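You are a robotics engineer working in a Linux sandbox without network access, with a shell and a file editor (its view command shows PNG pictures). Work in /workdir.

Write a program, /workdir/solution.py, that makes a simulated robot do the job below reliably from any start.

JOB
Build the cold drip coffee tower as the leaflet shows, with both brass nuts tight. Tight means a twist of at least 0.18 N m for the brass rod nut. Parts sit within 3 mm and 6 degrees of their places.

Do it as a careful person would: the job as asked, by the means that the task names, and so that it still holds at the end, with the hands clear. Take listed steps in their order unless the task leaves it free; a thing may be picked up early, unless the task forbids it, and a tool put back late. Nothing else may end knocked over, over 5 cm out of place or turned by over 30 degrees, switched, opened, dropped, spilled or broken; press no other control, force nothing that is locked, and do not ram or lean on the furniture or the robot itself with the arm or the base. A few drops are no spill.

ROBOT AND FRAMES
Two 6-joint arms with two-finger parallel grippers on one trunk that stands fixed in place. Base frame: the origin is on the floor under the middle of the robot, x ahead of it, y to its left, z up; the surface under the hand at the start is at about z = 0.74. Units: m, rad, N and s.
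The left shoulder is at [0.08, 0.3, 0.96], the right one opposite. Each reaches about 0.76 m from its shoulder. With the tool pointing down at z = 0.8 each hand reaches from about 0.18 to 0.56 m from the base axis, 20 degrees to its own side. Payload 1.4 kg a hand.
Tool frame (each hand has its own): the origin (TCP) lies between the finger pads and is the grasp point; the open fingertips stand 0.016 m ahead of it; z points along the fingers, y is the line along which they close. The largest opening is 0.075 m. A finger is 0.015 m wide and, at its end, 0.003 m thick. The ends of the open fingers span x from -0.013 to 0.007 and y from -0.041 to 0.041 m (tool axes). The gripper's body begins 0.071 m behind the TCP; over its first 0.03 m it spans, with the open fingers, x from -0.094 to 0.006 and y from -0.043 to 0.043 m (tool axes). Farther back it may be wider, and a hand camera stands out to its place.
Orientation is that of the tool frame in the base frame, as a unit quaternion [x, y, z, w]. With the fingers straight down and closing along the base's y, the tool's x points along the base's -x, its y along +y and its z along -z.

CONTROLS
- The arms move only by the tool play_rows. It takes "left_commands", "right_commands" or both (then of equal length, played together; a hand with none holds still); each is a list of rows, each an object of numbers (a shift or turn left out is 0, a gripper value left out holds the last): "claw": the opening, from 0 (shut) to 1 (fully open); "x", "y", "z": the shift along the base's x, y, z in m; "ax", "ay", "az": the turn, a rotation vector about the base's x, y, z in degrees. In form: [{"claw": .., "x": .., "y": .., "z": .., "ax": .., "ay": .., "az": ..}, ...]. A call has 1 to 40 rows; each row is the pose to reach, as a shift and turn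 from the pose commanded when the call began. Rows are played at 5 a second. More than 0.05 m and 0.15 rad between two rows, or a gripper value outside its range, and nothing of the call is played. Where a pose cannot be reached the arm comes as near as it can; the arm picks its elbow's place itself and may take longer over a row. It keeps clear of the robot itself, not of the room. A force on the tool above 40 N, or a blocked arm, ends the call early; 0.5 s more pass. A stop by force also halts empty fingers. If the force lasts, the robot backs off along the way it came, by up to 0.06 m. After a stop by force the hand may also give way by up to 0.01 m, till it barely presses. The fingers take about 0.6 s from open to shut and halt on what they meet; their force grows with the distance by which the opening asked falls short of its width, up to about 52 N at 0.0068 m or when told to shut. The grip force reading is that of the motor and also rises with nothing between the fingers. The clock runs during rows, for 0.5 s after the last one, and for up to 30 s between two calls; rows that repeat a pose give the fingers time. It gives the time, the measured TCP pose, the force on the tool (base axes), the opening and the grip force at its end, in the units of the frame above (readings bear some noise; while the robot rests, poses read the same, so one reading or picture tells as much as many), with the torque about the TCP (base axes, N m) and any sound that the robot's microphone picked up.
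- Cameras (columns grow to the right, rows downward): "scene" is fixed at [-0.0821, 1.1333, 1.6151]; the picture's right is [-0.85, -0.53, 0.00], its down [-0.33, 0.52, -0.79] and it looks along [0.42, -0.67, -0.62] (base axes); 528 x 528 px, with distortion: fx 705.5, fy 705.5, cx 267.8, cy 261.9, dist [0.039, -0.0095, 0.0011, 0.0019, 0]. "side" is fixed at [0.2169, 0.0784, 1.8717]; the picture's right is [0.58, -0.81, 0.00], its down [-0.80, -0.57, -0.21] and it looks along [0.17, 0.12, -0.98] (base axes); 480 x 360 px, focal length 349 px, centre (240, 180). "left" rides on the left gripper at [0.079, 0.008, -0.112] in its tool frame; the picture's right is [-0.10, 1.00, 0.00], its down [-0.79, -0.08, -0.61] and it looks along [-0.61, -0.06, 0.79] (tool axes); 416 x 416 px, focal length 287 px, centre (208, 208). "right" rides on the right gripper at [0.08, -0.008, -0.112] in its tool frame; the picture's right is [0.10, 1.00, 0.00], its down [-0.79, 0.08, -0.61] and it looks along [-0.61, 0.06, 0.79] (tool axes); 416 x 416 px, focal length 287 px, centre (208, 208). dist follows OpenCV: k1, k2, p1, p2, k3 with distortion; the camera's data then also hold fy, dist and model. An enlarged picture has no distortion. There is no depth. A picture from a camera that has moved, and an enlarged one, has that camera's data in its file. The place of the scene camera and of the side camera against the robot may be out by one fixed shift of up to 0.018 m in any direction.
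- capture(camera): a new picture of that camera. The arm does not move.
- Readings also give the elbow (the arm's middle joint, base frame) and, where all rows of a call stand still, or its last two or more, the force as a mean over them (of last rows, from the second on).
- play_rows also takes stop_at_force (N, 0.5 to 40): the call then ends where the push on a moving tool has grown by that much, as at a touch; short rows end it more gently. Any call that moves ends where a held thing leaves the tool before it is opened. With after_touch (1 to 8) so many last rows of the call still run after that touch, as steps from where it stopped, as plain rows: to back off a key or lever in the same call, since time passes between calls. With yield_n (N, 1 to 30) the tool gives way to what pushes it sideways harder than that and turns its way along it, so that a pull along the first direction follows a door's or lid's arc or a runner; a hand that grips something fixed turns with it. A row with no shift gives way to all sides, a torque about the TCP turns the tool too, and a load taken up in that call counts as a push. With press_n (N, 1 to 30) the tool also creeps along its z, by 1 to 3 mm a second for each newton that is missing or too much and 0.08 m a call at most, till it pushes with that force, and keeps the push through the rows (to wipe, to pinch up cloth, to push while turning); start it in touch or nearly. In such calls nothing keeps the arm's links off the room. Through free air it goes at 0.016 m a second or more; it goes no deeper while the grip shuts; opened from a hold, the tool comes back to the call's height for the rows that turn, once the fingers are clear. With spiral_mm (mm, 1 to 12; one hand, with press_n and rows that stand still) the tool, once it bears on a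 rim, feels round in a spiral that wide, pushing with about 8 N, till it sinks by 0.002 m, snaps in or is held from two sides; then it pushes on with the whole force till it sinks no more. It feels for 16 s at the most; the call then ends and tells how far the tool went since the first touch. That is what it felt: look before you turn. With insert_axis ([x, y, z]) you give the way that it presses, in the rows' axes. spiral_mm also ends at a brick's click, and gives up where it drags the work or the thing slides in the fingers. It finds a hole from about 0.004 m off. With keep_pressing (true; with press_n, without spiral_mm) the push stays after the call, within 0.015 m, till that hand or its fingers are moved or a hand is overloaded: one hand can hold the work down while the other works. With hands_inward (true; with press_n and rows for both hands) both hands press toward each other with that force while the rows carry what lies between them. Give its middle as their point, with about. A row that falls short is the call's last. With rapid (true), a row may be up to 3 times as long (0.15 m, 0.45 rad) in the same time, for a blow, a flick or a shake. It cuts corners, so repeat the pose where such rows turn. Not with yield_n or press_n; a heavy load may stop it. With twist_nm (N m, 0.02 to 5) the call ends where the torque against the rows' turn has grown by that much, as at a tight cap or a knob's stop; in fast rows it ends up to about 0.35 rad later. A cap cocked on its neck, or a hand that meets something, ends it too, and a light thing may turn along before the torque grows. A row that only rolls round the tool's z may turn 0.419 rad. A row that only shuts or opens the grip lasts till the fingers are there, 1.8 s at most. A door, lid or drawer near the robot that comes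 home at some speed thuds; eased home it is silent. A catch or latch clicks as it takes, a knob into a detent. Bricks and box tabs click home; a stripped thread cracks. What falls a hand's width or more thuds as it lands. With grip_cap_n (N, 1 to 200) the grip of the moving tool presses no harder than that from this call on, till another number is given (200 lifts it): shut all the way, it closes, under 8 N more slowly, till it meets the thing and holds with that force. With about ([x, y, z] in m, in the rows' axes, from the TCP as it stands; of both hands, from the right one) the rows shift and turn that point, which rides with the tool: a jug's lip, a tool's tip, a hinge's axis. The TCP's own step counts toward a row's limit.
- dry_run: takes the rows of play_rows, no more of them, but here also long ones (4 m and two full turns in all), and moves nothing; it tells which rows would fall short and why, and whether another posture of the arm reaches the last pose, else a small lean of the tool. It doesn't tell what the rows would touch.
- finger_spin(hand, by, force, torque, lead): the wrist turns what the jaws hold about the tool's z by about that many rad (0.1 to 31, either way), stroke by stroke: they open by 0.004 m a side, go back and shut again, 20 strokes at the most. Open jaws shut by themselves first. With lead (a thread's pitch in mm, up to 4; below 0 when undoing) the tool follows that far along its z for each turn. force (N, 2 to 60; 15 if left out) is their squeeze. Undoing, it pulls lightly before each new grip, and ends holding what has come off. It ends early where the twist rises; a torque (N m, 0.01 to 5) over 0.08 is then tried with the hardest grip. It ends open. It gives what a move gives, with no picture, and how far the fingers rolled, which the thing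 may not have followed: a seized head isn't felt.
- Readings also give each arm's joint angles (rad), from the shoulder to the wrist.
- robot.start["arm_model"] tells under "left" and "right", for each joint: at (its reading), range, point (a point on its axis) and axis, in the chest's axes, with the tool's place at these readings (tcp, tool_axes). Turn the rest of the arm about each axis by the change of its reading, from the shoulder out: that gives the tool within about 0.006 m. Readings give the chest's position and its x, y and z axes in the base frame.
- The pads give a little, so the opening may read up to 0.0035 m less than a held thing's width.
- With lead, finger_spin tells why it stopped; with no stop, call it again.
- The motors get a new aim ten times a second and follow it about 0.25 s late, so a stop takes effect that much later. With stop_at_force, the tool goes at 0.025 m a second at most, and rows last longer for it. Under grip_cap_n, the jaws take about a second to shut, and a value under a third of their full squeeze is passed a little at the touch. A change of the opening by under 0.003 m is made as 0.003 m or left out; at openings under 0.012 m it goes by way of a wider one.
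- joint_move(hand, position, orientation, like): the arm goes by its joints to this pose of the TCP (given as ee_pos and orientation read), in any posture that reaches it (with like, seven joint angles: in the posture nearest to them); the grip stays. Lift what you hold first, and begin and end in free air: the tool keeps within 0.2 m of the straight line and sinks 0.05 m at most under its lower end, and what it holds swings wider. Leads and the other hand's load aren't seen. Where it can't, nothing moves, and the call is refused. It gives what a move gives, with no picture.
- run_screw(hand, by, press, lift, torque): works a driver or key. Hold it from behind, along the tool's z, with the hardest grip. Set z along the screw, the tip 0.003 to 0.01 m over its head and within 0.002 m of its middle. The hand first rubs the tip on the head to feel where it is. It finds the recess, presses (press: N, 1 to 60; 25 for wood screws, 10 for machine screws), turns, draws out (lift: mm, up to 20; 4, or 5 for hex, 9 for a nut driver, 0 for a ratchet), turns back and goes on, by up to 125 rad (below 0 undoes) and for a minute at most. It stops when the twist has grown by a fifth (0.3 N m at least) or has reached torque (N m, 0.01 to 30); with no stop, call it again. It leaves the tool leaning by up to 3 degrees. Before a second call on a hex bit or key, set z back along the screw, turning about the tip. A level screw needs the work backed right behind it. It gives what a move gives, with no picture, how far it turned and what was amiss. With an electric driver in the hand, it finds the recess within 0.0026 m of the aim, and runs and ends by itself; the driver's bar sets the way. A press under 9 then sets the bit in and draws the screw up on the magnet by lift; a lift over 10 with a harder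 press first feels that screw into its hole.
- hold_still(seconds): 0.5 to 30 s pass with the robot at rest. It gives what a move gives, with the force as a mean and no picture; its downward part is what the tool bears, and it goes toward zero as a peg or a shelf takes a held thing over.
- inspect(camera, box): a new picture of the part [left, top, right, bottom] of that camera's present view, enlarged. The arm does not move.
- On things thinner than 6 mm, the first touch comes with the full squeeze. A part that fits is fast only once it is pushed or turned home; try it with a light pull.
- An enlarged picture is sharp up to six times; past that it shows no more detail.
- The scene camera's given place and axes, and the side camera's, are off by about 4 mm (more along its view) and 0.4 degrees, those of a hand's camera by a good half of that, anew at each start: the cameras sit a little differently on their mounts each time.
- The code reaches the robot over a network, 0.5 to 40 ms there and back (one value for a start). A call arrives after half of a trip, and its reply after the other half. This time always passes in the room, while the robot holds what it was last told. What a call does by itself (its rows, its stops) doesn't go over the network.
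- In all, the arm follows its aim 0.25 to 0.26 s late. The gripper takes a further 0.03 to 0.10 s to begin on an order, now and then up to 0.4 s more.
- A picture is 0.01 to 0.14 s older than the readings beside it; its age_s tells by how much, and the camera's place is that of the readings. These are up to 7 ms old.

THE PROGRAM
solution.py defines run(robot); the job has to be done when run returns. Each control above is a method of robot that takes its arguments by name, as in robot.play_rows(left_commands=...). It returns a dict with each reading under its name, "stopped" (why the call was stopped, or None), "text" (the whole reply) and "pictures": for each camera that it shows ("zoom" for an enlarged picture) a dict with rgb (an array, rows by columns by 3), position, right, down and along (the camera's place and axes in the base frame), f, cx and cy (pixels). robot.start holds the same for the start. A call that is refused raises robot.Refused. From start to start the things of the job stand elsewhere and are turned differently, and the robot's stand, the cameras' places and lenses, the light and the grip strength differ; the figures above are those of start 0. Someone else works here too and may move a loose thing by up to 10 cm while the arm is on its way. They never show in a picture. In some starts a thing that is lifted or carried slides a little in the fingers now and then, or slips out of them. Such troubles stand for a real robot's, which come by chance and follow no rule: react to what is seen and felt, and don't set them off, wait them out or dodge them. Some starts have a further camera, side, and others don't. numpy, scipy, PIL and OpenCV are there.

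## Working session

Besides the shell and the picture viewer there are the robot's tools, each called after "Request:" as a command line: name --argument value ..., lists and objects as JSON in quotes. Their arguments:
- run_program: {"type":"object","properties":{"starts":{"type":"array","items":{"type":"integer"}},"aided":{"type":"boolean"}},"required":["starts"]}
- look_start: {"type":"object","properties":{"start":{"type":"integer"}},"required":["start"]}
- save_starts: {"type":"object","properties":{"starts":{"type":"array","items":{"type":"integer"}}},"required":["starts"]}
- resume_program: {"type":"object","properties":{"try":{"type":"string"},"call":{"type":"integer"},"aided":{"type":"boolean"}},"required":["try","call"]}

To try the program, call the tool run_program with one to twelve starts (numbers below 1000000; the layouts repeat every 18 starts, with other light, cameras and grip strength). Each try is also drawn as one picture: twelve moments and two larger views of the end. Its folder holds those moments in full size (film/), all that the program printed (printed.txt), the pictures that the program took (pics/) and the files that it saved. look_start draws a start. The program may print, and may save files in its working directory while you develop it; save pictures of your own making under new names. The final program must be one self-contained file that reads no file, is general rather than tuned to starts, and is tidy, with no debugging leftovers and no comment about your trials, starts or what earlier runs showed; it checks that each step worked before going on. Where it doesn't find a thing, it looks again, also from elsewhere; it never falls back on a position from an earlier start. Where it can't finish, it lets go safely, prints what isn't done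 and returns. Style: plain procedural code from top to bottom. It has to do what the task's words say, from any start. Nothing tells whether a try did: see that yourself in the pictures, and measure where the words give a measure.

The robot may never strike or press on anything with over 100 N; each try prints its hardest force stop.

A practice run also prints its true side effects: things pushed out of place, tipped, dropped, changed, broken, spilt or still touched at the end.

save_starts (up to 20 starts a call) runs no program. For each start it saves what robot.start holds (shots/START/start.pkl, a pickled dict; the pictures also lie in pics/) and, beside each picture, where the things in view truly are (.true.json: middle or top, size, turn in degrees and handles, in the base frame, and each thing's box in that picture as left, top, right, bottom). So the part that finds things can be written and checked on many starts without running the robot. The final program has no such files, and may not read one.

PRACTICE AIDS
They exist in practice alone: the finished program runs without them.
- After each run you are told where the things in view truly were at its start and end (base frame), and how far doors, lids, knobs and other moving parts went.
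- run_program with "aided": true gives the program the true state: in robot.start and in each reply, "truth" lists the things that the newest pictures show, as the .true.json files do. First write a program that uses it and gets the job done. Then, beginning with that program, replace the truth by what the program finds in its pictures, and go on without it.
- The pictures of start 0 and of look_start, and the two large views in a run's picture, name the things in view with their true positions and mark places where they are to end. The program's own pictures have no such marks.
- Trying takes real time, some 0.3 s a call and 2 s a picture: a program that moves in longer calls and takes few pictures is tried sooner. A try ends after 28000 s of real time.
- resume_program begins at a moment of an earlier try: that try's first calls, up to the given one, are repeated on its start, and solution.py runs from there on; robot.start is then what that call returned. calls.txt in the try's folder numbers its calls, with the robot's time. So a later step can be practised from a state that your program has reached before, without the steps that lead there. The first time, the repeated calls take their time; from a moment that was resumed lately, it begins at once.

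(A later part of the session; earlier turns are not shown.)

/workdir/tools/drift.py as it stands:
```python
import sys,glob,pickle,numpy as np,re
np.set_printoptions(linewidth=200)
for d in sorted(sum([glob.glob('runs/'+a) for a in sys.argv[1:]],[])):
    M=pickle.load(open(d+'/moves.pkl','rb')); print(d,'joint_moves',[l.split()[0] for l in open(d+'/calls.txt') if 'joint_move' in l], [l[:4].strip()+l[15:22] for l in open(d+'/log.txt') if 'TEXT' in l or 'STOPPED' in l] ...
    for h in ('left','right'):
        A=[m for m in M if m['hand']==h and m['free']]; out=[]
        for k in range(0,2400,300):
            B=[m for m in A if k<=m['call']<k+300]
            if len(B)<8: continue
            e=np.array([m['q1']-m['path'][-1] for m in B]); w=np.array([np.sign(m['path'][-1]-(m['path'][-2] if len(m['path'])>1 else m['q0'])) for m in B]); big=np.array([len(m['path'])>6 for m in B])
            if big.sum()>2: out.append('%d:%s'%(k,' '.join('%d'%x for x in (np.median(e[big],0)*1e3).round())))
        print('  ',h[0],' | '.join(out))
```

```bash
cd /workdir && grep -h -B2 -A3 STOPPED runs/032_start135/log.txt | cut -c1-220; grep -h STOPPED runs/02[4-9]_*/log.txt runs/03*/log.txt | cut -c12- | sed -E 's/row [0-9]+//; s/(left|right) hand//' | sort | uniq -c;  grep -h "TEXT" runs/02[4-9]_*/log.txt runs/03*/log.txt | cut -c12- | sed -E 's/[0-9.]+//g; s/(left|right) hand//' | cut -c1-130| sort | uniq -c | sort -rn | head; python3 tools/drift.py '028_*' '030_*' | grep -A2 -E "PED|left|righ"; sed -n 105,128p runs/032_start135/calls.txt | tr '\n' ';'
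```

```text
 122   270  dip True 3 -1.9 dq [ 0 11  0 -2  0  0] lag [  4  28   4  12  -9 -10]
 123   272  opening (0, 25) 0.055 20.8
 124   275 STOPPED stopped in row 9 (right hand): the held thing left the tool; the commanded pose is now the measured one
 124   275 pick True
 126   282 line_up False
 126   282 put False
--
 673  1114  opening (0, 25) 0.0246 26.4
 674  1117 pick True
 675  1120 STOPPED stopped in row 6 (left hand): the held thing left the tool; the commanded pose is now the measured one
 675  1120 SOUND thud
 675  1120 TEXT heard: thud
 675  1120 travel False
--
1270  2201  dip True 2 0.1 dq [ 0 10  3  2  0  2] lag [-5 30  7 -2 -8  2]
1271  2203  opening (0, 25) 0.0554 20.4
1272  2206 STOPPED stopped in row 7 (left hand): the held thing left the tool; the commanded pose is now the measured one
1272  2206 pick True
1274  2212 line_up False
1274  2212 put False
      1 STOPPED stopped in  (): the arm was blocked; the commanded pose is now the measured one
      1 STOPPED stopped in  (): the force on the tool passed its limit at 40 N (the readings are from after the stop); the commanded pose is now the measured one
     31 STOPPED stopped in  (): the held thing left the tool; the commanded pose is now the measured one
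     91 TEXT heard: thud
     32 TEXT  out of reach, approached as far as the arm can: row  (row : the arm would meet the robot's body; short by  m and  rad)
      3 TEXT heard: thud, thud
      1 TEXT heard: thud, thud, thud
runs/028_start106 joint_moves ['1', '3', '1248'] ['1242 right ']
   l 0:0 -1 -1 -1 1 1 | 300:0 0 -1 0 4 -6 | 600:-3 1 1 -4 -5 -4 | 900:-2 -2 -1 1 -2 -7
   r 0:1 -1 1 -3 2 2 | 300:2 0 2 -1 3 4 | 600:-5 -5 13 -7 -2 1 | 900:-4 -6 14 -9 -1 1 | 1200:1 -4 1 -1 2 1
--
runs/028_start91 joint_moves ['1', '3', '319', '511'] ['318PED sto', '510PED sto', '510 heard:']
   l 0:-1 0 -1 1 1 1 | 300:0 -1 2 0 5 3 | 600:-8 8 -1 -7 5 7 | 900:5 5 0 -1 5 11 | 1200:9 5 -2 -2 9 19
   r 0:1 0 0 1 1 -2 | 300:-7 0 1 1 -7 -7 | 600:-1 -2 -3 4 -1 -5 | 900:-3 -3 0 3 -6 -2 | 1200:1 -3 -6 7 2 4
--
runs/028_start96 joint_moves ['1', '4', '1508'] ['1502 left h']
   l 0:0 0 1 1 1 0 | 300:2 0 2 -3 4 -2 | 600:-1 2 -8 2 -1 1 | 900:-3 1 1 -6 2 -3 | 1200:-2 5 0 -1 -2 -6
   r 0:0 -2 3 -1 0 1 | 300:-1 0 -2 1 1 0 | 600:-2 0 -3 1 1 -2 | 900:-1 0 -6 3 1 -1 | 1200:1 2 -6 4 1 1
--
runs/030_start102 joint_moves ['1', '3', '314', '394'] ['313PED sto', '393PED sto', '393 heard:']
   l 0:-1 1 0 -1 -1 0 | 300:0 -1 1 -1 -1 1 | 600:-3 0 -1 -3 -2 1 | 900:-3 1 0 2 -2 -3 | 1200:-5 1 2 -3 -6 -1
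   r 0:0 -1 -1 -1 2 0 | 300:2 -1 -3 4 6 -7 | 600:0 0 -7 7 5 -10 | 900:-1 0 -3 4 -1 -19 | 1200:0 6 -8 3 -3 -9
--
runs/030_start116 joint_moves ['1', '3', '1104'] ['1072 heard:', '1074 heard:', '1103 left h']
   l 0:1 0 0 0 4 6 | 300:-1 -2 0 0 2 -7 | 600:1 -2 -2 0 -3 -4 | 900:1 -2 -1 -1 2 4
   r 0:0 0 1 0 3 0 | 300:-1 -1 2 -2 -1 -4 | 600:-5 -1 9 -2 -9 -1 | 900:-5 -6 8 -10 -6 0
--
runs/030_start125 joint_moves ['1', '3', '88'] ['87PED sto', '87 heard:', '1215 heard:']
   l 0:1 1 -6 3 4 5 | 300:9 4 -3 -2 9 11 | 900:9 3 0 -2 7 14 | 1200:8 3 0 -1 10 10
   r 0:1 -1 2 0 2 0 | 300:1 -1 3 -2 2 1 | 600:-3 0 -3 4 -2 1 | 900:-1 1 -7 6 -2 3 | 1200:2 1 -1 3 5 5
105 240.4 s inspect;106 240.5 s capture;107 240.6 s inspect;108 248.2 s play_rows;109 251.1 s play_rows;110 254.5 s play_rows;111 259.5 s play_rows;112 259.5 s capture;113 259.6 s inspect;114 259.7 s inspect;115 261.7 s play_rows;116 261.7 s capture;117 263.8 s play_rows;118 265.1 s play_rows;119 266.4 s play_rows;120 267.6 s play_rows;121 268.7 s play_rows;122 269.8 s play_rows;123 271.7 s play_rows;124 274.8 s play_rows;125 275.6 s joint_move;126 282.3 s play_rows;127 282.3 s capture;128 282.4 s inspect;
```

```bash
cd /workdir && cat src/50_motion.py && cat src/45_body.py
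```

```text
# ---------------------------------------------------------------- moving an arm

SHOULDER = np.eye(6)[1]
TOUCH_LAG = 0.022
# At rest, the leads are eased so far into the joints' friction that no jolt or light touch moves them.
REST = np.array([[-6, -14, 2, 4, -9, -8], [6, 14, 6, 6, 9, 8]]) * 1e-3


def take_readings(reply):
    for hand, arm in ARMS.items():
        motors = read_motors(reply, hand)
        arm["gears"] = motors - PLAY * np.clip((arm["aim"] - motors) / 0.012, -1, 1)
        arm["opening"], arm["reading"] = reply[hand + "_opening"], list(reply[hand + "_joint angles"])
        arm["torque"] = reply[hand + "_torque"]
        if arm["held"]:
            arm["held"]["T"] = tool_now(hand) @ arm["grip"]


def anchor_aim(robot, hand):
    """Rows count from the commanded pose; a joint move on the spot makes that pose known."""
    arm = ARMS[hand]
    tool = arm["given_mount"] @ chain(arm["aim"])[5]
    try:
        take_readings(robot.joint_move(hand=hand, position=tool[:3, 3].tolist(), like=arm["reading"],
                                       orientation=Rotation.from_matrix(tool[:3, :3]).as_quat().tolist()))
        arm["anchored"] = True
    except robot.Refused:
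        arm["anchored"] = False


def play(robot, hand, aims, opening=None, **options):
    """Plays the motors' aims as rows. Tells whether they all ran."""
    arm = ARMS[hand]
    steps = [arm["aim"]]
    for aim in np.clip(aims, JOINT_LOW - 0.01, JOINT_HIGH + 0.01):
        jump = twist_between(chain(steps[-1])[5], chain(aim)[5])
        count = int(max(np.linalg.norm(jump[:3]) / 0.046, np.linalg.norm(jump[3:]) / 0.128)) + 1
        steps += list(np.linspace(steps[-1], aim, count + 1)[1:])
    claw = {} if opening is None else {"claw": float(np.clip(opening / FULL_OPENING, 0, 1))}
    while len(steps) > 1:
        tools = chain(steps[:41])[:, 5]
        twists = np.array([twist_between(tools[0], tool) for tool in tools[1:]])
        twists = twists[np.maximum.accumulate(np.linalg.norm(twists[:, 3:], axis=1)) < 1.8] / [1, 1, 1, DEG, DEG, DEG]
        rows = [dict(zip(("x", "y", "z", "ax", "ay", "az"), twist), **claw) for twist in twists.tolist()]
        try:
            reply = robot.play_rows(**{hand + "_commands": rows}, **options)
        except robot.Refused:
            arm["anchored"] = False
            return False
        steps = steps[len(rows):]
        cut_short = reply["stopped"] or "short by" in reply["text"]
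        arm["aim"] = read_motors(reply, hand) if cut_short else steps[0]
        take_readings(reply)
        if cut_short:
            arm["anchored"] = False
            return False
    return True


def usual_drag(links):
    return DRAG + DRAG_PER_LEVER * abs(levers(links)[0])


def forget_friction(hand):
    ARMS[hand].update(friction=np.ones((2, 6)), rest=REST)


def follow(robot, hand, path, opening=None, free=True):
    """Takes the links along a path, each motor's aim leading its joint by that joint's drag. In free air,
    the lag left at the end tells the friction anew, and a joint that crept gets another resting lead."""
    arm = ARMS[hand]
    anchor = links_now(hand)
    lead = np.clip(arm["aim"] - arm["gears"], *arm["rest"])
    zero = arm["gears"] - anchor + offsets(hand, anchor)
    way, aims = np.zeros(6), []
    for links in path:
        moves = np.abs(links - anchor) > 0.0008
        way = np.where(moves, np.sign(links - anchor), way)
        anchor = np.where(moves, links, anchor)
        lead = np.select([way > 0, way < 0], arm["friction"] * usual_drag(anchor), lead)
        aims.append(zero + anchor - offsets(hand, anchor) + lead)
    done = play(robot, hand, aims + [aims[-1], aims[-1], aims[-1] - lead + np.clip(lead, *arm["rest"])], opening)
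    if done and free:
        friction = np.clip((aims[-1] - arm["gears"]) / usual_drag(anchor), 0.1, 2.0)
        arm["friction"] = np.where([way > 0, way < 0], friction, arm["friction"])
        crept = np.sign(np.trunc((links_now(hand) - anchor) / 0.002)) * (way == 0)
        arm["rest"] = np.clip(arm["rest"] - 0.006 * crept, REST - 0.018, REST + 0.006)
    return done


def eased(length):
    """Marks from 0 to length, at most 1 apart and closer at both ends."""
    count = int(length) + 4
    speeds = np.minimum(1, np.minimum(np.arange(1, count + 1) / 2.5, np.arange(count, 0, -1) ** 1.5 / 8))
    return np.cumsum(speeds) / speeds.sum() * length


def back_out(robot, hand):
    """Draws the tool out of a narrow spot, on the freest straight line between up and backward."""
    tool = tool_now(hand)
    lines = np.array([[shifted(tool, (up * UP - (1 - up) * tool[:3, 2]) * length) for length in np.arange(1, 13) * 0.01]
                      for up in (1, 0.75, 0.5, 0.25, 0)])
    links = solve_joints(hand, lines)
    free = np.minimum(travel_clearance(hand, links, ARMS[hand]["opening"]), joint_room(hand, links).clip(0, 6 * MM))
    glide(robot, hand, lines[free.sum(1).argmax(), -1], 0.012)


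def travel(robot, hand, goal, opening=None):
    """Goes to a posture by a way that keeps clear of everything, slowly where it is narrow.
    Tells whether it got there."""
    width = ARMS[hand]["opening"] if opening is None else opening
    if not ARMS[hand]["anchored"]:
        anchor_aim(robot, hand)
    if travel_clearance(hand, links_now(hand)[None], width)[0] < 5 * MM:
        back_out(robot, hand)
    corners = plan_path(hand, goal, width) if joint_room(hand, goal) > 0 else None
    if corners is None:
        return False
    path = joint_path(corners, 0.008)
    tools = frames_at(hand, path)[:, 5]
    steps = np.array([twist_between(a, b) for a, b in zip(tools, tools[1:])])
    pace = np.clip(travel_clearance(hand, path[1:], ARMS[hand]["opening"]) / 0.03, 0.3, 1)
    rows = np.r_[0, np.cumsum((np.linalg.norm(steps.reshape(-1, 2, 3), axis=2) / [0.04, 0.115]).max(1) / pace)]
    forget_friction(hand)
    done = follow(robot, hand, np.column_stack([np.interp(eased(rows[-1]), rows, q) for q in path.T]), opening)
    return done and np.linalg.norm((tool_now(hand) - tools[-1])[:3, 3]) < 0.025


def glide(robot, hand, target, step=0.015, free=True):
    """Takes the tool along a straight line to a pose, or as far as the joints reach."""
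    start = tool_now(hand)
    twist = twist_between(start, target)
    count = int(max(np.linalg.norm(twist[:3]) / step, np.linalg.norm(twist[3:]) / 0.08)) + 1
    path = solve_joints(hand, np.array([twisted(start, twist * (k + 1) / count) for k in range(count)]))
    reached = np.minimum.accumulate(joint_room(hand, path)) > min(0, joint_room(hand, links_now(hand))) - 0.02
    return reached[0] and follow(robot, hand, path[reached], free=free) and reached[-1]


def sunk(hand, links, point, z):
    """The posture in which the shoulder alone has brought a point on the tool to the height z."""
    for _ in range(2):
        frames = frames_at(hand, links)
        place = apply(frames[5], point)
        links = links + SHOULDER * (z - place[2]) / jacobian(frames, place)[2, 1]
    return links


def course(hand, mark, goal):
    """The arm's frames after a dip to the goal's height, and by what twist a mark on the tool would miss the goal."""
    frames = frames_at(hand, sunk(hand, links_now(hand), mark[:3, 3], goal[2, 3]))
    return frames, twist_between(frames[5] @ mark, goal)


def poise(robot, hand, mark, goal, height, tolerance):
    """Brings a mark on the tool about so high over its goal that a dip would take it there.
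    The last millimetres across are made by the wrist alone, which has the least friction."""
    point = mark[:3, 3]
    start = frames_at(hand, sunk(hand, solve_joints(hand, goal @ inverse(mark)), point, goal[2, 3] + height))[5]
    weights = np.array([1, 1, 1, 0.02, 0.02, 0.06])
    for attempt in range(20):
        links = links_now(hand)
        frames, miss = course(hand, mark, goal)
        excess = apply(tool_now(hand), point)[2] - goal[2, 3] - height
        distance = np.linalg.norm(miss * [1, 1, 0, 0.25, 0.25, 0.1])
        if excess < -0.6 * height and distance < 0.02:
            done = follow(robot, hand, [sunk(hand, links, point, goal[2, 3] + height)])
        elif excess > 6 * MM or distance > (5 + attempt / 3) * MM:
            done = glide(robot, hand, start)
        else:
            J = jacobian(frames, apply(frames[5], point))[:, [1, 3, 4, 5]] * weights[:, None]
            step = np.linalg.solve(J.T @ J + 0.0005 * np.eye(4), J.T @ (miss * weights))
            if np.linalg.norm(J @ step) < tolerance * (1 + attempt / 12):
                return True
            step[np.linalg.norm(J * step, axis=0) < 0.5 * tolerance] = 0
            done = follow(robot, hand, [links + np.r_[0, 0, 0, step[1:]]])
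        if not done:
            break
    return False


def dip(robot, hand, point, z, slack=0.8 * MM):
    """Sinks a point on the tool to the height z by the shoulder alone, while friction holds the
    other joints. It ends at a touch of a few newtons. Tells whether it got there."""
    arm = ARMS[hand]
    before, drag = arm["gears"], usual_drag(arm["gears"])[0, 1]
    for _ in range(8):
        lag = arm["aim"][1] - arm["gears"][1]
        touches = lag > drag + 0.8 * TOUCH_LAG or (before - arm["gears"])[2:4].sum() > 0.01
        if touches or apply(tool_now(hand), point)[2] < z + slack:
            break
        rest = (sunk(hand, links_now(hand), point, z) - links_now(hand))[1]
        first = max(lag, 0.7 * drag)
        leads = np.linspace(first, min(first + max(rest, 0.005), drag + TOUCH_LAG), 2 + int(min(rest, 0.03) / 0.008))
        if not play(robot, hand, [arm["aim"] + SHOULDER * (lead - lag) for lead in (*leads, leads[-1])]):
            break
    return apply(tool_now(hand), point)[2] < z + slack


def set_opening(robot, hand, opening, force=200):
    return play(robot, hand, [ARMS[hand]["aim"]] * 2, opening, grip_cap_n=force)


# ---------------------------------------------------------------- the room that an arm takes up

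FULL_OPENING = 0.075
# A finger's cross-sections in mm: z, x from, x to, thickness.
FINGER = np.array([(-72, -95, 8, 24), (-60, -95, 8, 24), (-50, -58, 7, 24), (-10, -25, 6, 6.5), (3, -16, 6, 4.5),
                   (16, -3, 6, 2.4)])


def balls(a, b, radius):
    count = int(np.linalg.norm(np.subtract(b, a)) / max(1.3 * radius, 5)) + 2
    return np.c_[np.linspace(a, b, count), np.full(count, radius)] * MM


def finger_balls(side, levels):
    rows = []
    for z in levels:
        low, high, radius = (np.interp(z, FINGER[:, 0], column) for column in FINGER.T[1:] * [[1], [1], [0.5]])
        rows.append(balls((low + radius, side * radius, z), (high - radius, side * radius, z), radius))
    return np.vstack(rows)


# Convex pieces: the frame that carries each, the side to which it opens, and its balls.
BODY = [(1, 0, balls((0, 0, -190), (0, 0, 0), 42)),
        (2, 0, balls((60, 0, -245), (0, 0, -215), 50)),
        (2, 0, balls((0, 0, -215), (0, 0, 0), 40)),
        (3, 0, np.vstack([balls((0, 0, -74), (-50, 0, -20), 42), balls((0, 0, 0), (-55, 0, 0), 40)])),
        (5, 0, balls((-44, 0, -170), (-44, 0, -115), 34)),
        (5, 0, balls((-20, 0, -126), (80, 0, -123), 10)),
        (5, 0, balls((85, -8, -122), (85, 8, -122), 16)),
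        (5, 0, np.vstack([balls((-73, y, -78), (-16, y, -78), 22) for y in (-23, 0, 23)]
                         + [balls((x, -39, -64), (x, 39, -64), 8) for x in (-87, -1)]))]
BODY += [(5, side, finger_balls(side, levels))
         for levels in ((-60, -50, -38, -28, -20, -14, -10), (-10, -5, 0, 4, 8, 12, 14.7)) for side in (1, -1)]
BODY_RADII = np.concatenate([piece[:, 3] for _, _, piece in BODY])
PAD = np.array([1, 0, 11]) * MM
# The farther a piece of the hand lies from the pads, the less sure its place is.
BODY_MARGINS = np.concatenate([(frame == 5) * 7 * MM * ramp(np.linalg.norm(piece[:, :3] - PAD, axis=1), 0.02, 0.09)
                               for frame, _, piece in BODY])


def body_at(hand, links, opening):
    """The centres of the balls, piece by piece."""
    frames = frames_at(hand, links)
    return [apply_each(frames[..., frame, :, :], piece[:, :3] + [0, side * opening / 2, 0])
            for frame, side, piece in BODY]


def room_around(centres, radii, things):
    """For each set of balls, its least distance from the things, up to 4 cm."""
    least = np.full(centres.shape[:-2], 0.04)
    flat = centres.reshape(-1, 3)
    flat = flat[flat[:, 2] < TABLE + 0.4]
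    for thing in things:
        if (np.abs(flat[:, :2] - thing["T"][:2, 3]).max(1) < SHAPES[thing["kind"]]["radius"] + 0.09).any():
            least = np.minimum(least, gap(thing, centres, radii).min(-1))
    return least


def clearance(hand, links, opening, things):
    """For each posture, how near the arm comes to the things, the trunk or the table.
    Fingertips are meant to go near the table, so their height counts tenfold."""
    centres = np.concatenate(body_at(hand, links, opening), -2)
    height = (centres[..., 2] - BODY_RADII - TABLE) * np.where(BODY_RADII < 6 * MM, 10, 1)
    return np.min([height.min(-1), room_around(centres, BODY_RADII + BODY_MARGINS, things),
                   room_around(centres, BODY_RADII + 3.5 * BODY_MARGINS, [TRUNK])], 0)


def arms_apart(hand, links, other_links):
    large = BODY_RADII > 11.5 * MM
    own, other = (np.concatenate(body_at(h, q, 0.075), -2)[..., large, :]
                  for h, q in ((hand, links), (OTHER[hand], other_links)))
    squares = (own ** 2).sum(-1)[..., None] + (other ** 2).sum(-1) - 2 * own @ other.T
    return (np.sqrt(np.abs(squares)) - BODY_RADII[large] - BODY_RADII[large, None]).min((-1, -2))


def travel_clearance(hand, links, opening=FULL_OPENING):
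    """The clearance of an arm under way, with its load, also from the other arm."""
    arm = ARMS[hand]
    things = without(THINGS, arm["held"])
    tools = frames_at(hand, links)[..., 5, :, :]
    least = np.minimum(clearance(hand, links, opening, things), tools[..., 2, 3] - TABLE - 0.016)
    if arm["held"]:
        points = SHAPES[arm["held"]["kind"]]["points"]
        load = apply_each(tools @ arm["grip"], points[RANDOM.integers(len(points), size=100)])
        least = np.minimum(least, np.minimum(room_around(load, 0.0, things + [TRUNK]), load[..., 2].min(-1) - TABLE))
    return np.minimum(least, arms_apart(hand, links, links_now(OTHER[hand])))


def joint_path(corners, step):
    """Postures along straight legs in joint space, so near that nothing moves much over step between two."""
    lengths = np.r_[0, np.cumsum(np.linalg.norm(np.diff(corners, axis=0) * [0.6, 0.6, 0.4, 0.3, 0.25, 0.15], axis=1))]
    at = np.linspace(0, lengths[-1], int(lengths[-1] / step) + 2)
    return np.column_stack([np.interp(at, lengths, column) for column in np.transpose(corners)])


def random_stops(hand, ends, boldness):
    """Two postures to pass on the way between two ends: the tool drawn up and back from each, or a swerve of the joints."""
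    tools = frames_at(hand, ends)[:, 5]
    tools[:, :3, 3] += RANDOM.uniform(0, 0.16, (2, 1)) * UP - RANDOM.uniform(0, 0.35, (2, 1)) ** 2 * tools[:, :3, 2]
    swerve = RANDOM.uniform([-0.2, -1, -0.4, -0.7, -0.2, -0.2], [0.2, 0, 0.9, 0.5, 0.2, 0.2], (2, 6)) * boldness
    return np.where(RANDOM.random((2, 1)) < 0.5, solve_joints(hand, tools),
                    ends + (ends[::-1] - ends) * RANDOM.uniform(0, 0.7, (2, 1)) ** 2 + swerve)


def plan_path(hand, goal, opening):
    """The corners of a short way to a posture that keeps clear of everything, or None."""
    ends = np.array([links_now(hand), goal])
    end_room, end_points = travel_clearance(hand, ends, opening), frames_at(hand, ends)[:, 5, :3, 3]
    stops = best_stops = ends + (ends[::-1] - ends) / 4
    passable, best_cost = None, np.inf
    for attempt in range(600):
        if attempt > 20 and attempt % 2:
            stops = best_stops + RANDOM.normal(0, 0.12, (2, 6)) * RANDOM.uniform(0, 1.3, (2, 1)) ** 2
        elif attempt:
            stops = np.where(RANDOM.random((2, 1)) < 0.7, random_stops(hand, ends, min(1.3, 0.2 + attempt / 30)), best_stops)
        way = np.vstack([ends[0], stops.clip(JOINT_LOW + 0.08, JOINT_HIGH - 0.08), goal])
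        for step in (0.04, 0.012):
            path = joint_path(way, step)
            away = np.linalg.norm(frames_at(hand, path)[:, 5, None, :3, 3] - end_points, axis=2)
            wanted = np.minimum(0.03, (end_room - 0.003 - 0.2 * np.abs(end_room) + 0.15 * away).min(1))
            shortfall = np.maximum(wanted - travel_clearance(hand, path, opening), 0)
            cost = step * (shortfall + 0.0005).sum()
            if cost > best_cost:
                break
        else:
            best_stops, best_cost = way[1:3], cost
            if (shortfall <= (0.6 + attempt / 3000) * wanted.clip(0)).all():
                passable, worst = way, shortfall.max()
        if passable is not None and worst <= attempt * 0.1 * MM:
            break
    return passable


def in_the_way(hand, links, eyes, points):
    """Whether the arm, fingers aside, comes between an eye and a point."""
    large = BODY_RADII > 13 * MM
    centres = np.concatenate(body_at(hand, links, 0.0), -2)[..., large, :] - points[..., None, :]
    sight = (eyes - points)[..., None, :]
    along = np.clip((centres * sight).sum(-1) / (sight ** 2).sum(-1), 0, 1)
    return (np.linalg.norm(centres - along[..., None] * sight, axis=-1) < BODY_RADII[large] + 0.02).any(-1)
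```

```bash
cd /workdir && cat src/80_steps.py && cat src/90_run.py
```

```text
# ---------------------------------------------------------------- taking and placing

MOST_PRESS = 28


def holding(hand):
    """Tells whether the hand still has its part; if not, that part counts as lost."""
    arm = ARMS[hand]
    if arm["held"] and arm["opening"] < 0.35 * GRIPS[arm["held"]["kind"]][1] * MM:
        arm["held"].update(lost=True, fallen=True)
        arm["held"] = None
    return arm["held"] is not None


def reach_for(robot, hand, part, grasp):
    """Brings the hand down to a pose on a part, guided by its camera. Tells whether it got there,
    and by how much the hand truly stands off its reckoned place."""
    kind, expected, pad = part["kind"], part["T"], pose(np.eye(3), PAD)
    views = watch(robot, part, middle_of(part), 0.16)
    moved = notice_moves(views, expected[:3, 3])
    for height in (SHAPES[kind]["height"] - (GRIPS[kind][0] - 8) * MM, 0.0):
        # The second, grazing view may show no more than half of a glossy part's outline.
        if not refit(views, part, on_table(part, 5)) and (height or support(views, part, surroundings())[0] < 0.4):
            part["lost"] = True
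        error = arm_error(views, hand, middle_of(part))
        target = shifted(part["T"] @ grasp, -error)
        if part.get("lost") or moved or np.linalg.norm(twist_between(expected, part["T"]) * [1, 1, 1, 0, 0, 0.1]) > 0.01:
            return False, error
        if height:
            glide(robot, hand, shifted(target, UP * height))
            # A lying vessel would be seen end-on, without its band.
            if is_vessel(part) and shows_yaw(part):
                break
            views = [take_view(robot, hand)]
    if not poise(robot, hand, pad, target @ pad, 5 * MM, 1.1 * MM):
        return False, error
    dip(robot, hand, PAD, apply(target, PAD)[2])
    return apply(tool_now(hand), PAD)[2] < apply(target, PAD)[2] + 3 * MM, error


def take_hold(robot, hand, part, grasp, stretch=None):
    """Closes the hand on a part, if need be after stretching beyond the grasp as far as the arm goes.
    Tells whether the hand then holds it; if not, the hand is drawn up again."""
    arm, kind = ARMS[hand], part["kind"]
    over = shifted(part["T"] @ grasp, UP * hover_height(kind))
    if not travel(robot, hand, solve_joints(hand, over), taking_opening(kind, part["T"])):
        return False
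    there, error = reach_for(robot, hand, part, grasp)
    if there and stretch is not None:
        tool = tool_now(hand)
        glide(robot, hand, shifted(tool, stretch), 0.5 * MM, free=False)
        for _ in range(3):
            dip(robot, hand, PAD, apply(tool, PAD)[2])
    if there:
        set_opening(robot, hand, 0, GRIPS[kind][2])
        arm["held"], arm["grip"] = part, inverse(tool_now(hand)) @ shifted(part["T"], -error)
        arm["grip"][1, 3] = 0
    if not holding(hand):
        draw_up(robot, hand, (over - tool_now(hand))[2, 3])
    return holding(hand)


def draw_up(robot, hand, height):
    glide(robot, hand, shifted(tool_now(hand), UP * height), 0.01, free=False)


def pick(robot, hand, part, grasp, stretch=None):
    """Takes a part up. Tells whether the hand then holds it."""
    if take_hold(robot, hand, part, grasp, stretch):
        draw_up(robot, hand, hover_height(part["kind"]))
    return holding(hand)


def sight_load(robot, hand, centre, slide=0.2):
    """Measures how the held part lies against the things round centre. Tells from how many sides it was seen."""
    arm = ARMS[hand]
    part = arm["held"]
    sides = examine(robot, part, centre, slide)[1]
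    if sides:
        arm["grip"] = inverse(tool_now(hand)) @ part["T"]
    part["T"] = tool_now(hand) @ arm["grip"]
    return sides


def bring_observer(robot, hand, centre, attempt):
    """Has the idle hand's camera look at centre from the working hand's side."""
    sight = centre - lens_now(hand)["T"][:3, 3]
    aside, elevation = ((75, 25), (45, 20), (110, 35))[attempt % 3]
    look_at(robot, OTHER[hand], centre, np.arctan2(sight[1], sight[0]) + SIDE[hand] * aside * DEG, elevation * DEG)


def plan_placing(hand, place):
    """The easiest of the turns that the held part may have at its place, and how far over that it is let go."""
    part = ARMS[hand]["held"]
    turns = np.array([upright(0, 0, 0, yaw) for yaw in ((0, np.pi) if part["kind"] == "yoke" else HEADINGS)])
    tools = pose_of(place) @ turns @ inverse(ARMS[hand]["grip"])
    for highest in (place["drop"], min(2 * place["drop"], place["drop"] + 3 * MM)):
        costs, drops = strain(hand, tools, highest, place["over"] + 0.015, narrow_opening(part["kind"]), without(THINGS, part))
        costs = over_stroke(costs + slope_cost(tools), place["turn"])
        level, index = np.unravel_index(costs.argmin(), costs.shape)
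        if np.isfinite(costs.min()):
            return turns[index], drops[level]
    return None, 0.0


def line_up(robot, hand, place, turned, attempt):
    """Brings the held part just over the mouth of its fit, till it is seen to be on course.
    Later attempts aim a little aside. Returns the part's goal, or None."""
    arm = ARMS[hand]
    part = arm["held"]
    aside = 1.2 * MM * (attempt > 1) * turn(UP * 2.4 * attempt)[0]
    above = shifted(pose_of(place) @ turned, UP * (place["over"] + 0.02)) @ inverse(arm["grip"])
    if not (travel(robot, hand, solve_joints(hand, above)) and holding(hand)):
        return None
    centre = pose_of(place)[:3, 3] + UP * place["over"]
    vantages = [0, 1, 2] if "seat" in place else []
    if vantages and not can_see(OTHER[hand], part):
        bring_observer(robot, hand, centre, vantages.pop(0))
    for look in range(7):
        sides = sight_load(robot, hand, centre, 1.0 if attempt and not look else 0.2)
        while sides < 2 and vantages:
            bring_observer(robot, hand, centre, vantages.pop(0))
            sides = sight_load(robot, hand, centre)
        goal = shifted(pose_of(place) @ turned, aside)
        over, mouth = (shifted(goal, UP * place[level]) for level in ("over", "gate"))
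        frames, miss = course(hand, arm["grip"], over)
        if part["kind"] == "valve":
            # It starts leaning inward by as much as the press by the shoulder will tip it outward.
            swing = jacobian(frames, centre)[:, 1]
            mouth = twisted(mouth, np.r_[0, 0, 0, swing[3:] * place["gate"] / swing[2]])
        if not (holding(hand) and (sides or "seat" not in place)) or np.linalg.norm(miss * [1, 1, 0, 0.1, 0.1, 0.1]) > 0.035:
            break
        miss *= [1, 1, 0, 0.012, 0.012, 0.06 * (part["kind"] == "yoke")]
        if look and np.linalg.norm(miss) < place["leeway"] * (0.9 + look / 8):
            ready = place["gate"] in (0, place["over"]) or poise(robot, hand, arm["grip"], mouth, 6 * MM, place["leeway"] / 2)
            return goal if ready and holding(hand) else None
        if not (poise(robot, hand, arm["grip"], over, 7 * MM, place["leeway"] / 2) and holding(hand)):
            break
    return None


def press(robot, hand, goal, gate, enough=7):
    """Sinks the held plug through a neck's mouth to its goal by the shoulder alone, pushing harder bit by bit, till some
    newtons more sink it no deeper. The shoulder's lag tells the force; the other motors take up their share of it, so
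    that their joints stay put and the plug stays upright. Then it eases off. Tells whether the plug went in."""
    arm = ARMS[hand]
    plug, before, trim, mark = arm["held"], arm["gears"], np.zeros(6), gate
    if not dip(robot, hand, arm["grip"][:3, 3], goal[2, 3] + gate - MM, 1.5 * MM):
        return False
    lever = -jacobian(frames_at(hand, links_now(hand)), tool_now(hand)[:3, 3])[2]
    lead, (down, up) = lever / STIFFNESS, usual_drag(before) * SHOULDER
    for _ in range(30):
        force = max(0.0, (arm["aim"] - arm["gears"] - down)[1] / lead[1])
        height = (plug["T"] - goal)[2, 3] + force * FLEX
        if height < mark - MM:
            mark, enough = height, max(enough, force + 4.5)
        if force > MOST_PRESS or (force > enough and height < 3 * MM):
            break
        trim[3:] += (before - arm["gears"])[3:]
        aim = np.where(SHOULDER, arm["gears"] + down + 2 * lead, before + trim + 1.3 * lead) + force * lead
        if not (play(robot, hand, [aim] * 3) and holding(hand)):
            break
    play(robot, hand, [arm["gears"] + 0.9 * up + lead * left - SHOULDER * (force - left) * FLEX / lever[1]
                       for left in np.linspace(force, 0, 8)])
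    return holding(hand) and height < 8 * MM


def lower(robot, hand, goal, gate, drop):
    """Lowers the held part through the mouth of its fit, to the height drop over its goal.
    Tells whether it is there, or at least so deep in its fit that it can't miss its seat."""
    arm = ARMS[hand]
    part, grip = arm["held"], arm["grip"]
    foot, floor = grip[:3, 3], goal[2, 3] + drop
    if part["kind"] == "valve" and gate:
        return press(robot, hand, goal, gate)
    if gate - drop > 7 * MM and not dip(robot, hand, foot, goal[2, 3] + gate - 7 * MM, 2.5 * MM):
        return False
    if part["kind"] in ("long", "short"):
        # In a light grip, a spindle follows its rod instead of binding on it.
        set_opening(robot, hand, 0, 12)
    forget_friction(hand)
    stalls = 0
    while part["T"][2, 3] > floor + 12 * MM and stalls < 3 and holding(hand):
        z = max(part["T"][2, 3] - 0.03, floor + 5 * MM)
        glide(robot, hand, shifted(goal, UP * (z - goal[2, 3])) @ inverse(grip), 0.006, free=False)
        stalls += int((part["T"][2, 3] - z) / (7 * MM))
    if part["T"][2, 3] < floor + 15 * MM:
        dip(robot, hand, foot, floor, MM)
    return holding(hand) and part["T"][2, 3] < floor + np.clip(0.4 * (gate - drop), 2.5 * MM, 0.025)


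def ease_off(robot, hand, opening):
    """Takes the strain out of the arm, and opens the hand."""
    play(robot, hand, [ARMS[hand]["gears"]])
    set_opening(robot, hand, opening)


def withdraw(robot, hand, place):
    """Draws the held part up out of its fit, with no more than a light pull. Tells whether it came free."""
    part, tool, seat, gain = ARMS[hand]["held"], tool_now(hand), pose_of(place)[:3, 3], np.inf
    near = np.linalg.norm(part["T"][:2, 3] - seat[:2]) < 0.02
    while near and gain > 5 * MM and part["T"][2, 3] < seat[2] + place["over"] + 8 * MM and holding(hand):
        z = tool_now(hand)[2, 3]
        glide(robot, hand, shifted(tool, UP * (z + 0.015 - tool[2, 3])), 0.01, free=False)
        gain = tool_now(hand)[2, 3] - z
    return gain > 5 * MM or part["T"][2, 3] > seat[2] + place["gate"] + 5 * MM


def let_go(robot, hand, place, drop):
    """Leaves the held part in or over its place, and draws the hand up."""
    kind = ARMS[hand]["held"]["kind"]
    ARMS[hand]["held"] = None
    ease_off(robot, hand, narrow_opening(kind))
    lift = min(place["over"] - drop, TABLE + ROD_TOP + 0.03 - tool_now(hand)[2, 3])
    glide(robot, hand, shifted(tool_now(hand), UP * max(hover_height(kind), lift)), 0.012)


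def put(robot, hand, place):
    """Sets the held part into a place and lets go. Tells whether it got that far."""
    part = ARMS[hand]["held"]
    withdraw(robot, hand, place)
    for attempt in range(4):
        turned, drop = plan_placing(hand, place) if holding(hand) else (None, 0.0)
        if turned is None:
            break
        goal = line_up(robot, hand, place, turned, attempt)
        home = goal is not None and lower(robot, hand, goal, place["gate"], drop)
        home = home and (not place["turn"] or start_thread(robot, hand, place))
        # A part that has caught in its fit is left there: a harder pull would lift the tower.
        if home or (holding(hand) and not withdraw(robot, hand, place)):
            part["lost"] = part["fallen"] = "seat" not in place and (drop > 5 * MM or lean_of(pose_of(place)) > 1)
            let_go(robot, hand, place, drop)
            return True
    return False


def stuck(part, place):
    """Whether a plug is so deep in its neck that a pull would lift the vessel with it."""
    return part["kind"] == "valve" and "seat" in place and np.linalg.norm((part["T"] - pose_of(place))[:3, 3]) < 10 * MM


def press_again(robot, hand, part, grasp, place):
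    """Gives a stuck plug the hardest push. Tells whether the hand got hold of it."""
    if not take_hold(robot, hand, part, grasp):
        return False
    press(robot, hand, pose_of(place), place["gate"], MOST_PRESS)
    if holding(hand):
        let_go(robot, hand, place, 0.0)
    return True


def set_down(robot, hand):
    """Leaves the held part on a free spot of the table, upright if the grasp allows it.
    Tells whether the hand is then empty."""
    part = ARMS[hand]["held"]
    for lean, drop in ((0.0, 4.5 * MM), (0.0, 0.02), (np.pi / 2, 0.02), (np.pi, 0.02)):
        for T in free_spots(part, [hand])[:30]:
            if holding(hand):
                put(robot, hand, table_place(resting(part["kind"], *T[:2, 3], yaw_of(T), lean), drop))
    return not holding(hand)


def lift_nearer(robot, hand, part):
    """Pinches a part as little short of its middle as need be, and stands it nearer. Tells whether there was a way to try."""
    kind, heading = part["kind"], bearing(hand, middle_of(part))
    height, width, _ = GRIPS[kind]
    for short in np.arange(4, 12 + width / 4, 2):
        stretch = turn(UP * heading)[:, 0] * short * MM
        spot = part["T"][:3, 3] + UP * (height + 5) * MM - stretch
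        tools = np.array([tool_pose(spot, heading, tilt * DEG) @ upright(*-PAD) for tilt in np.arange(30, 90, 0.5)])
        costs = strain(hand, tools, 0, hover_height(kind), wide_opening(kind), THINGS)[0][0]
        if costs.min() < 5:
            return not pick(robot, hand, part, inverse(part["T"]) @ tools[costs.argmin()], stretch) or set_down(robot, hand)
    return False


def drag_nearer(robot, hand, part):
    """Drags a flat part toward the robot, with shut fingers in its hole. Tells whether there was a way to try."""
    heading = bearing(hand, middle_of(part))
    inward = -turn(UP * heading)[:, 0]
    spot = part["T"][:3, 3] + UP * (SHAPES[part["kind"]]["height"] + 5 * MM) + inward * 4 * MM
    tools = np.array([tool_pose(spot, heading + aside * DEG, tilt) @ upright(0, 0, 0, roll * DEG) @ upright(*-PAD)
                      for tilt in TILTS[8:] for aside in (-12, 0, 12) for roll in range(-105, 106, 15)])
    pull = inward * np.clip(np.linalg.norm((part["T"] - ARMS[hand]["mount"])[:2, 3]) - 0.66, 0.03, 0.08)
    costs = sum(strain(hand, shifted(tools, pull * share), 0, 0.03, 0.0, without(THINGS, part))[0][0] for share in (0, 0.5, 1))
    tool = tools[costs.argmin()]
    if np.isfinite(costs.min()) and travel(robot, hand, solve_joints(hand, shifted(tool, UP * 0.03)), 0.0):
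        if reach_for(robot, hand, part, inverse(part["T"]) @ tool)[0]:
            way = np.array([shifted(tool_now(hand), pull * share) for share in np.linspace(0, 1, 16)])
            follow(robot, hand, solve_joints(hand, way) + SHOULDER * 0.03, free=False)
            part["T"], part["lost"] = shifted(part["T"], pull), True
        glide(robot, hand, shifted(tool_now(hand), UP * 0.04), 0.01, free=False)
    return np.isfinite(costs.min())


def draw_nearer(robot, part):
    """Fetches a part that stands too far off for a proper grasp. Tells whether there was a way to try."""
    distance, hand = min((np.linalg.norm((part["T"] - ARMS[h]["mount"])[:2, 3]), h) for h in HANDS)
    fetch = drag_nearer if part["kind"] in ("lid", "yoke") else lift_nearer
    return distance > 0.62 and park(robot, OTHER[hand], middle_of(part)[None]) and fetch(robot, hand, part)


def seated(robot, hand, part, place):
    """Looks at a part that a hand has let go, in doubt from other sides too. Tells whether it sits in its place.
    The first verdict is stricter than the job asks; after each new try at the part, it is less so."""
    grace = part.get("grace", 0.0)
    for attempt in range(3):
        if attempt:
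            bring_observer(robot, hand, middle_of(part), attempt)
        part["T"] = upright(*pose_of(place)[:3, 3], yaw_of(part["T"]))
        views, sides = examine(robot, part, middle_of(part), 0.6)
        ideal = dict(part, T=upright(*pose_of(place)[:3, 3], yaw_of(part["T"])))
        near = np.linalg.norm(middle_of(part) - middle_of(ideal)) < (2 + grace) * place["leeway"]
        shares = [support(views, thing, without(surroundings(), part))[0] for thing in (part, ideal)]
        if sides and ((near and lean_of(part["T"]) < (4 + grace) * DEG) or shares[1] > shares[0] - 0.08):
            part["lost"] = part["fallen"] = False
            return True
    part["lost"] = part["fallen"] = not sides
    part["grace"] = min(grace + 0.6, 1.5)
    return False


# ---------------------------------------------------------------- the job

# The leaflet's steps: the kind of part, what it fits on, its place along the base, and three heights of its
# foot (mm): when seated, where it has to find its way into its fit, and where it clears what is already there.
STEPS = (("mat", "base", 0, 20, 24, 24),
         ("beaker", "base", 0, 29, 29, 29),
         ("long", "base", 1, 20, 200, 200),
         ("long", "base", -1, 20, 200, 200),
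         ("yoke", "base", 0, 108, 200, 200),
         ("cup", "yoke", 0, 102, 118, 118),
         ("sieve", "cup", 0, 105.5, 121, 158),
         ("spreader", "cup", 0, 152, 158, 158),
         ("short", "base", 1, 118, 200, 200),
         ("short", "base", -1, 118, 200, 200),
         ("yoke", "base", 0, 180, 200, 200),
         ("nut", "base", 1, 197.5, 200, 200),
         ("nut", "base", -1, 197.5, 200, 200),
         ("flask", "yoke", 0, 174, 190, 190),
         ("valve", "flask", 0, 178, 193, 260),
         ("lid", "flask", 0, 254, 260, 281))


def tower_place(kind, host, side, seat, gate, over):
    return {"on": max((thing for thing in THINGS if thing["kind"] == host), key=lambda thing: thing["T"][2, 3]),
            "seat": upright(side * ROD_X, 0, seat * MM), "gate": (gate - seat) * MM, "over": (over - seat) * MM,
            "drop": np.clip(gate - seat - 8, 4.5, 68) * MM * (kind not in ("nut", "valve")),
            "turn": FIRST_TURN * (kind == "nut"), "leeway": MM}


def make_room(robot, part, place):
    """Moves away a loose part that stands close to the given one or to its place. Tells whether it did."""
    ends = np.array([part["T"], pose_of(place)])
    gaps = [(np.linalg.norm((ends - other["T"])[:, :2, 3], axis=1).min(), other) for other in without(loose_parts(), part)]
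    for other in [other for gap, other in sorted(gaps, key=lambda pair: pair[0]) if gap < 0.2]:
        spots = [T for T in free_spots(other, ["left" if other["T"][1, 3] > 0 else "right"])
                 if np.linalg.norm((ends - T)[:, :2, 3], axis=1).min() > 0.22]
        if spots and bring(robot, other, table_place(spots[0])):
            return True
    return False


def bring(robot, part, place):
    """Brings a part to a place, with detours and new tries as needed. Tells whether it is seen to sit there."""
    for _ in range(14):
        if not recover(robot, part):
            # It may have fallen into its place, or onto the tower close by.
            look_at(robot, "left", pose_of(place)[:3, 3], -0.6, 0.6)
            if seated(robot, "left", part, place):
                return True
            if part["lost"]:
                break
        standing = lean_of(part["T"]) < 1
        plan = plan_move(part, place) if standing else plan_righting(part)
        if plan is None:
            helped = (standing and draw_nearer(robot, part)) or ("seat" in place and make_room(robot, part, place))
            if standing and not helped:
                break
            continue
        hand, grasp, target = plan
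        park(robot, OTHER[hand], np.array([middle_of(part), pose_of(target)[:3, 3]]))
        tool = part["T"] @ grasp
        if stuck(part, place):
            taken, target = press_again(robot, hand, part, grasp, place), place
        else:
            taken = pick(robot, hand, part, grasp)
            if taken and not put(robot, hand, target) and holding(hand) and not set_down(robot, hand):
                break
        if not taken:
            part.setdefault("failed", []).append(tool)
        elif target is place and np.linalg.norm((pose_of(place) - part["T"])[:2, 3]) < 0.03:
            if seated(robot, hand, part, place):
                return True
    return False


def clear_the_site(robot):
    """Moves parts aside that the growing tower would hem in."""
    base, built = the("base")["T"], []
    for kind, _, side, seat, *_ in STEPS:
        for part in [t for t in loose_parts() if t["kind"] == kind and np.linalg.norm((t["T"] - base)[:2, 3]) < 0.25]:
            THINGS.extend(built)
            later = min(taking_strain(hand, part, part["T"]).min() for hand in HANDS)
            THINGS[:] = without(THINGS, *built)
            if later > 4:
                now, hand = min((taking_strain(hand, part, part["T"]).min(), hand) for hand in HANDS)
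                if now < later - 1:
                    bring(robot, part, table_place(free_spots(part, [hand])[0]))
        built.append({"kind": kind, "T": base @ upright(side * ROD_X, 0, seat * MM)})


def do_step(robot, kind, host, side, *heights):
    """Adds one part to the tower. Tells whether it is seen to sit there, and if it is a nut, whether it is tight."""
    place = tower_place(kind, host, side, *heights)
    part = max((thing for thing in loose_parts() if thing["kind"] == kind),
               key=lambda thing: side * apply(inverse(pose_of(place)), thing["T"][:3, 3])[0])
    for _ in range(4):
        if "seat" not in part:
            if not bring(robot, part, place):
                break
            part["seat"], part["T"] = place["seat"], pose_of(place)
        if kind != "nut" or tighten(robot, part):
            return True
    return False


def run(robot):
    if not survey(robot):
        print("Nothing built. Not found:", ", ".join(missing_kinds()))
        return
    clear_the_site(robot)
    for number, step in enumerate(STEPS):
        if not do_step(robot, *step):
            print("Not done:", ", ".join(kind for kind, *_ in STEPS[number:]))
            break
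    else:
        for kind in NUDGES:
            if not recentre(robot, the(kind)):
                print("Not quite in its place:", kind)
    for hand in HANDS:
        park(robot, hand)
```

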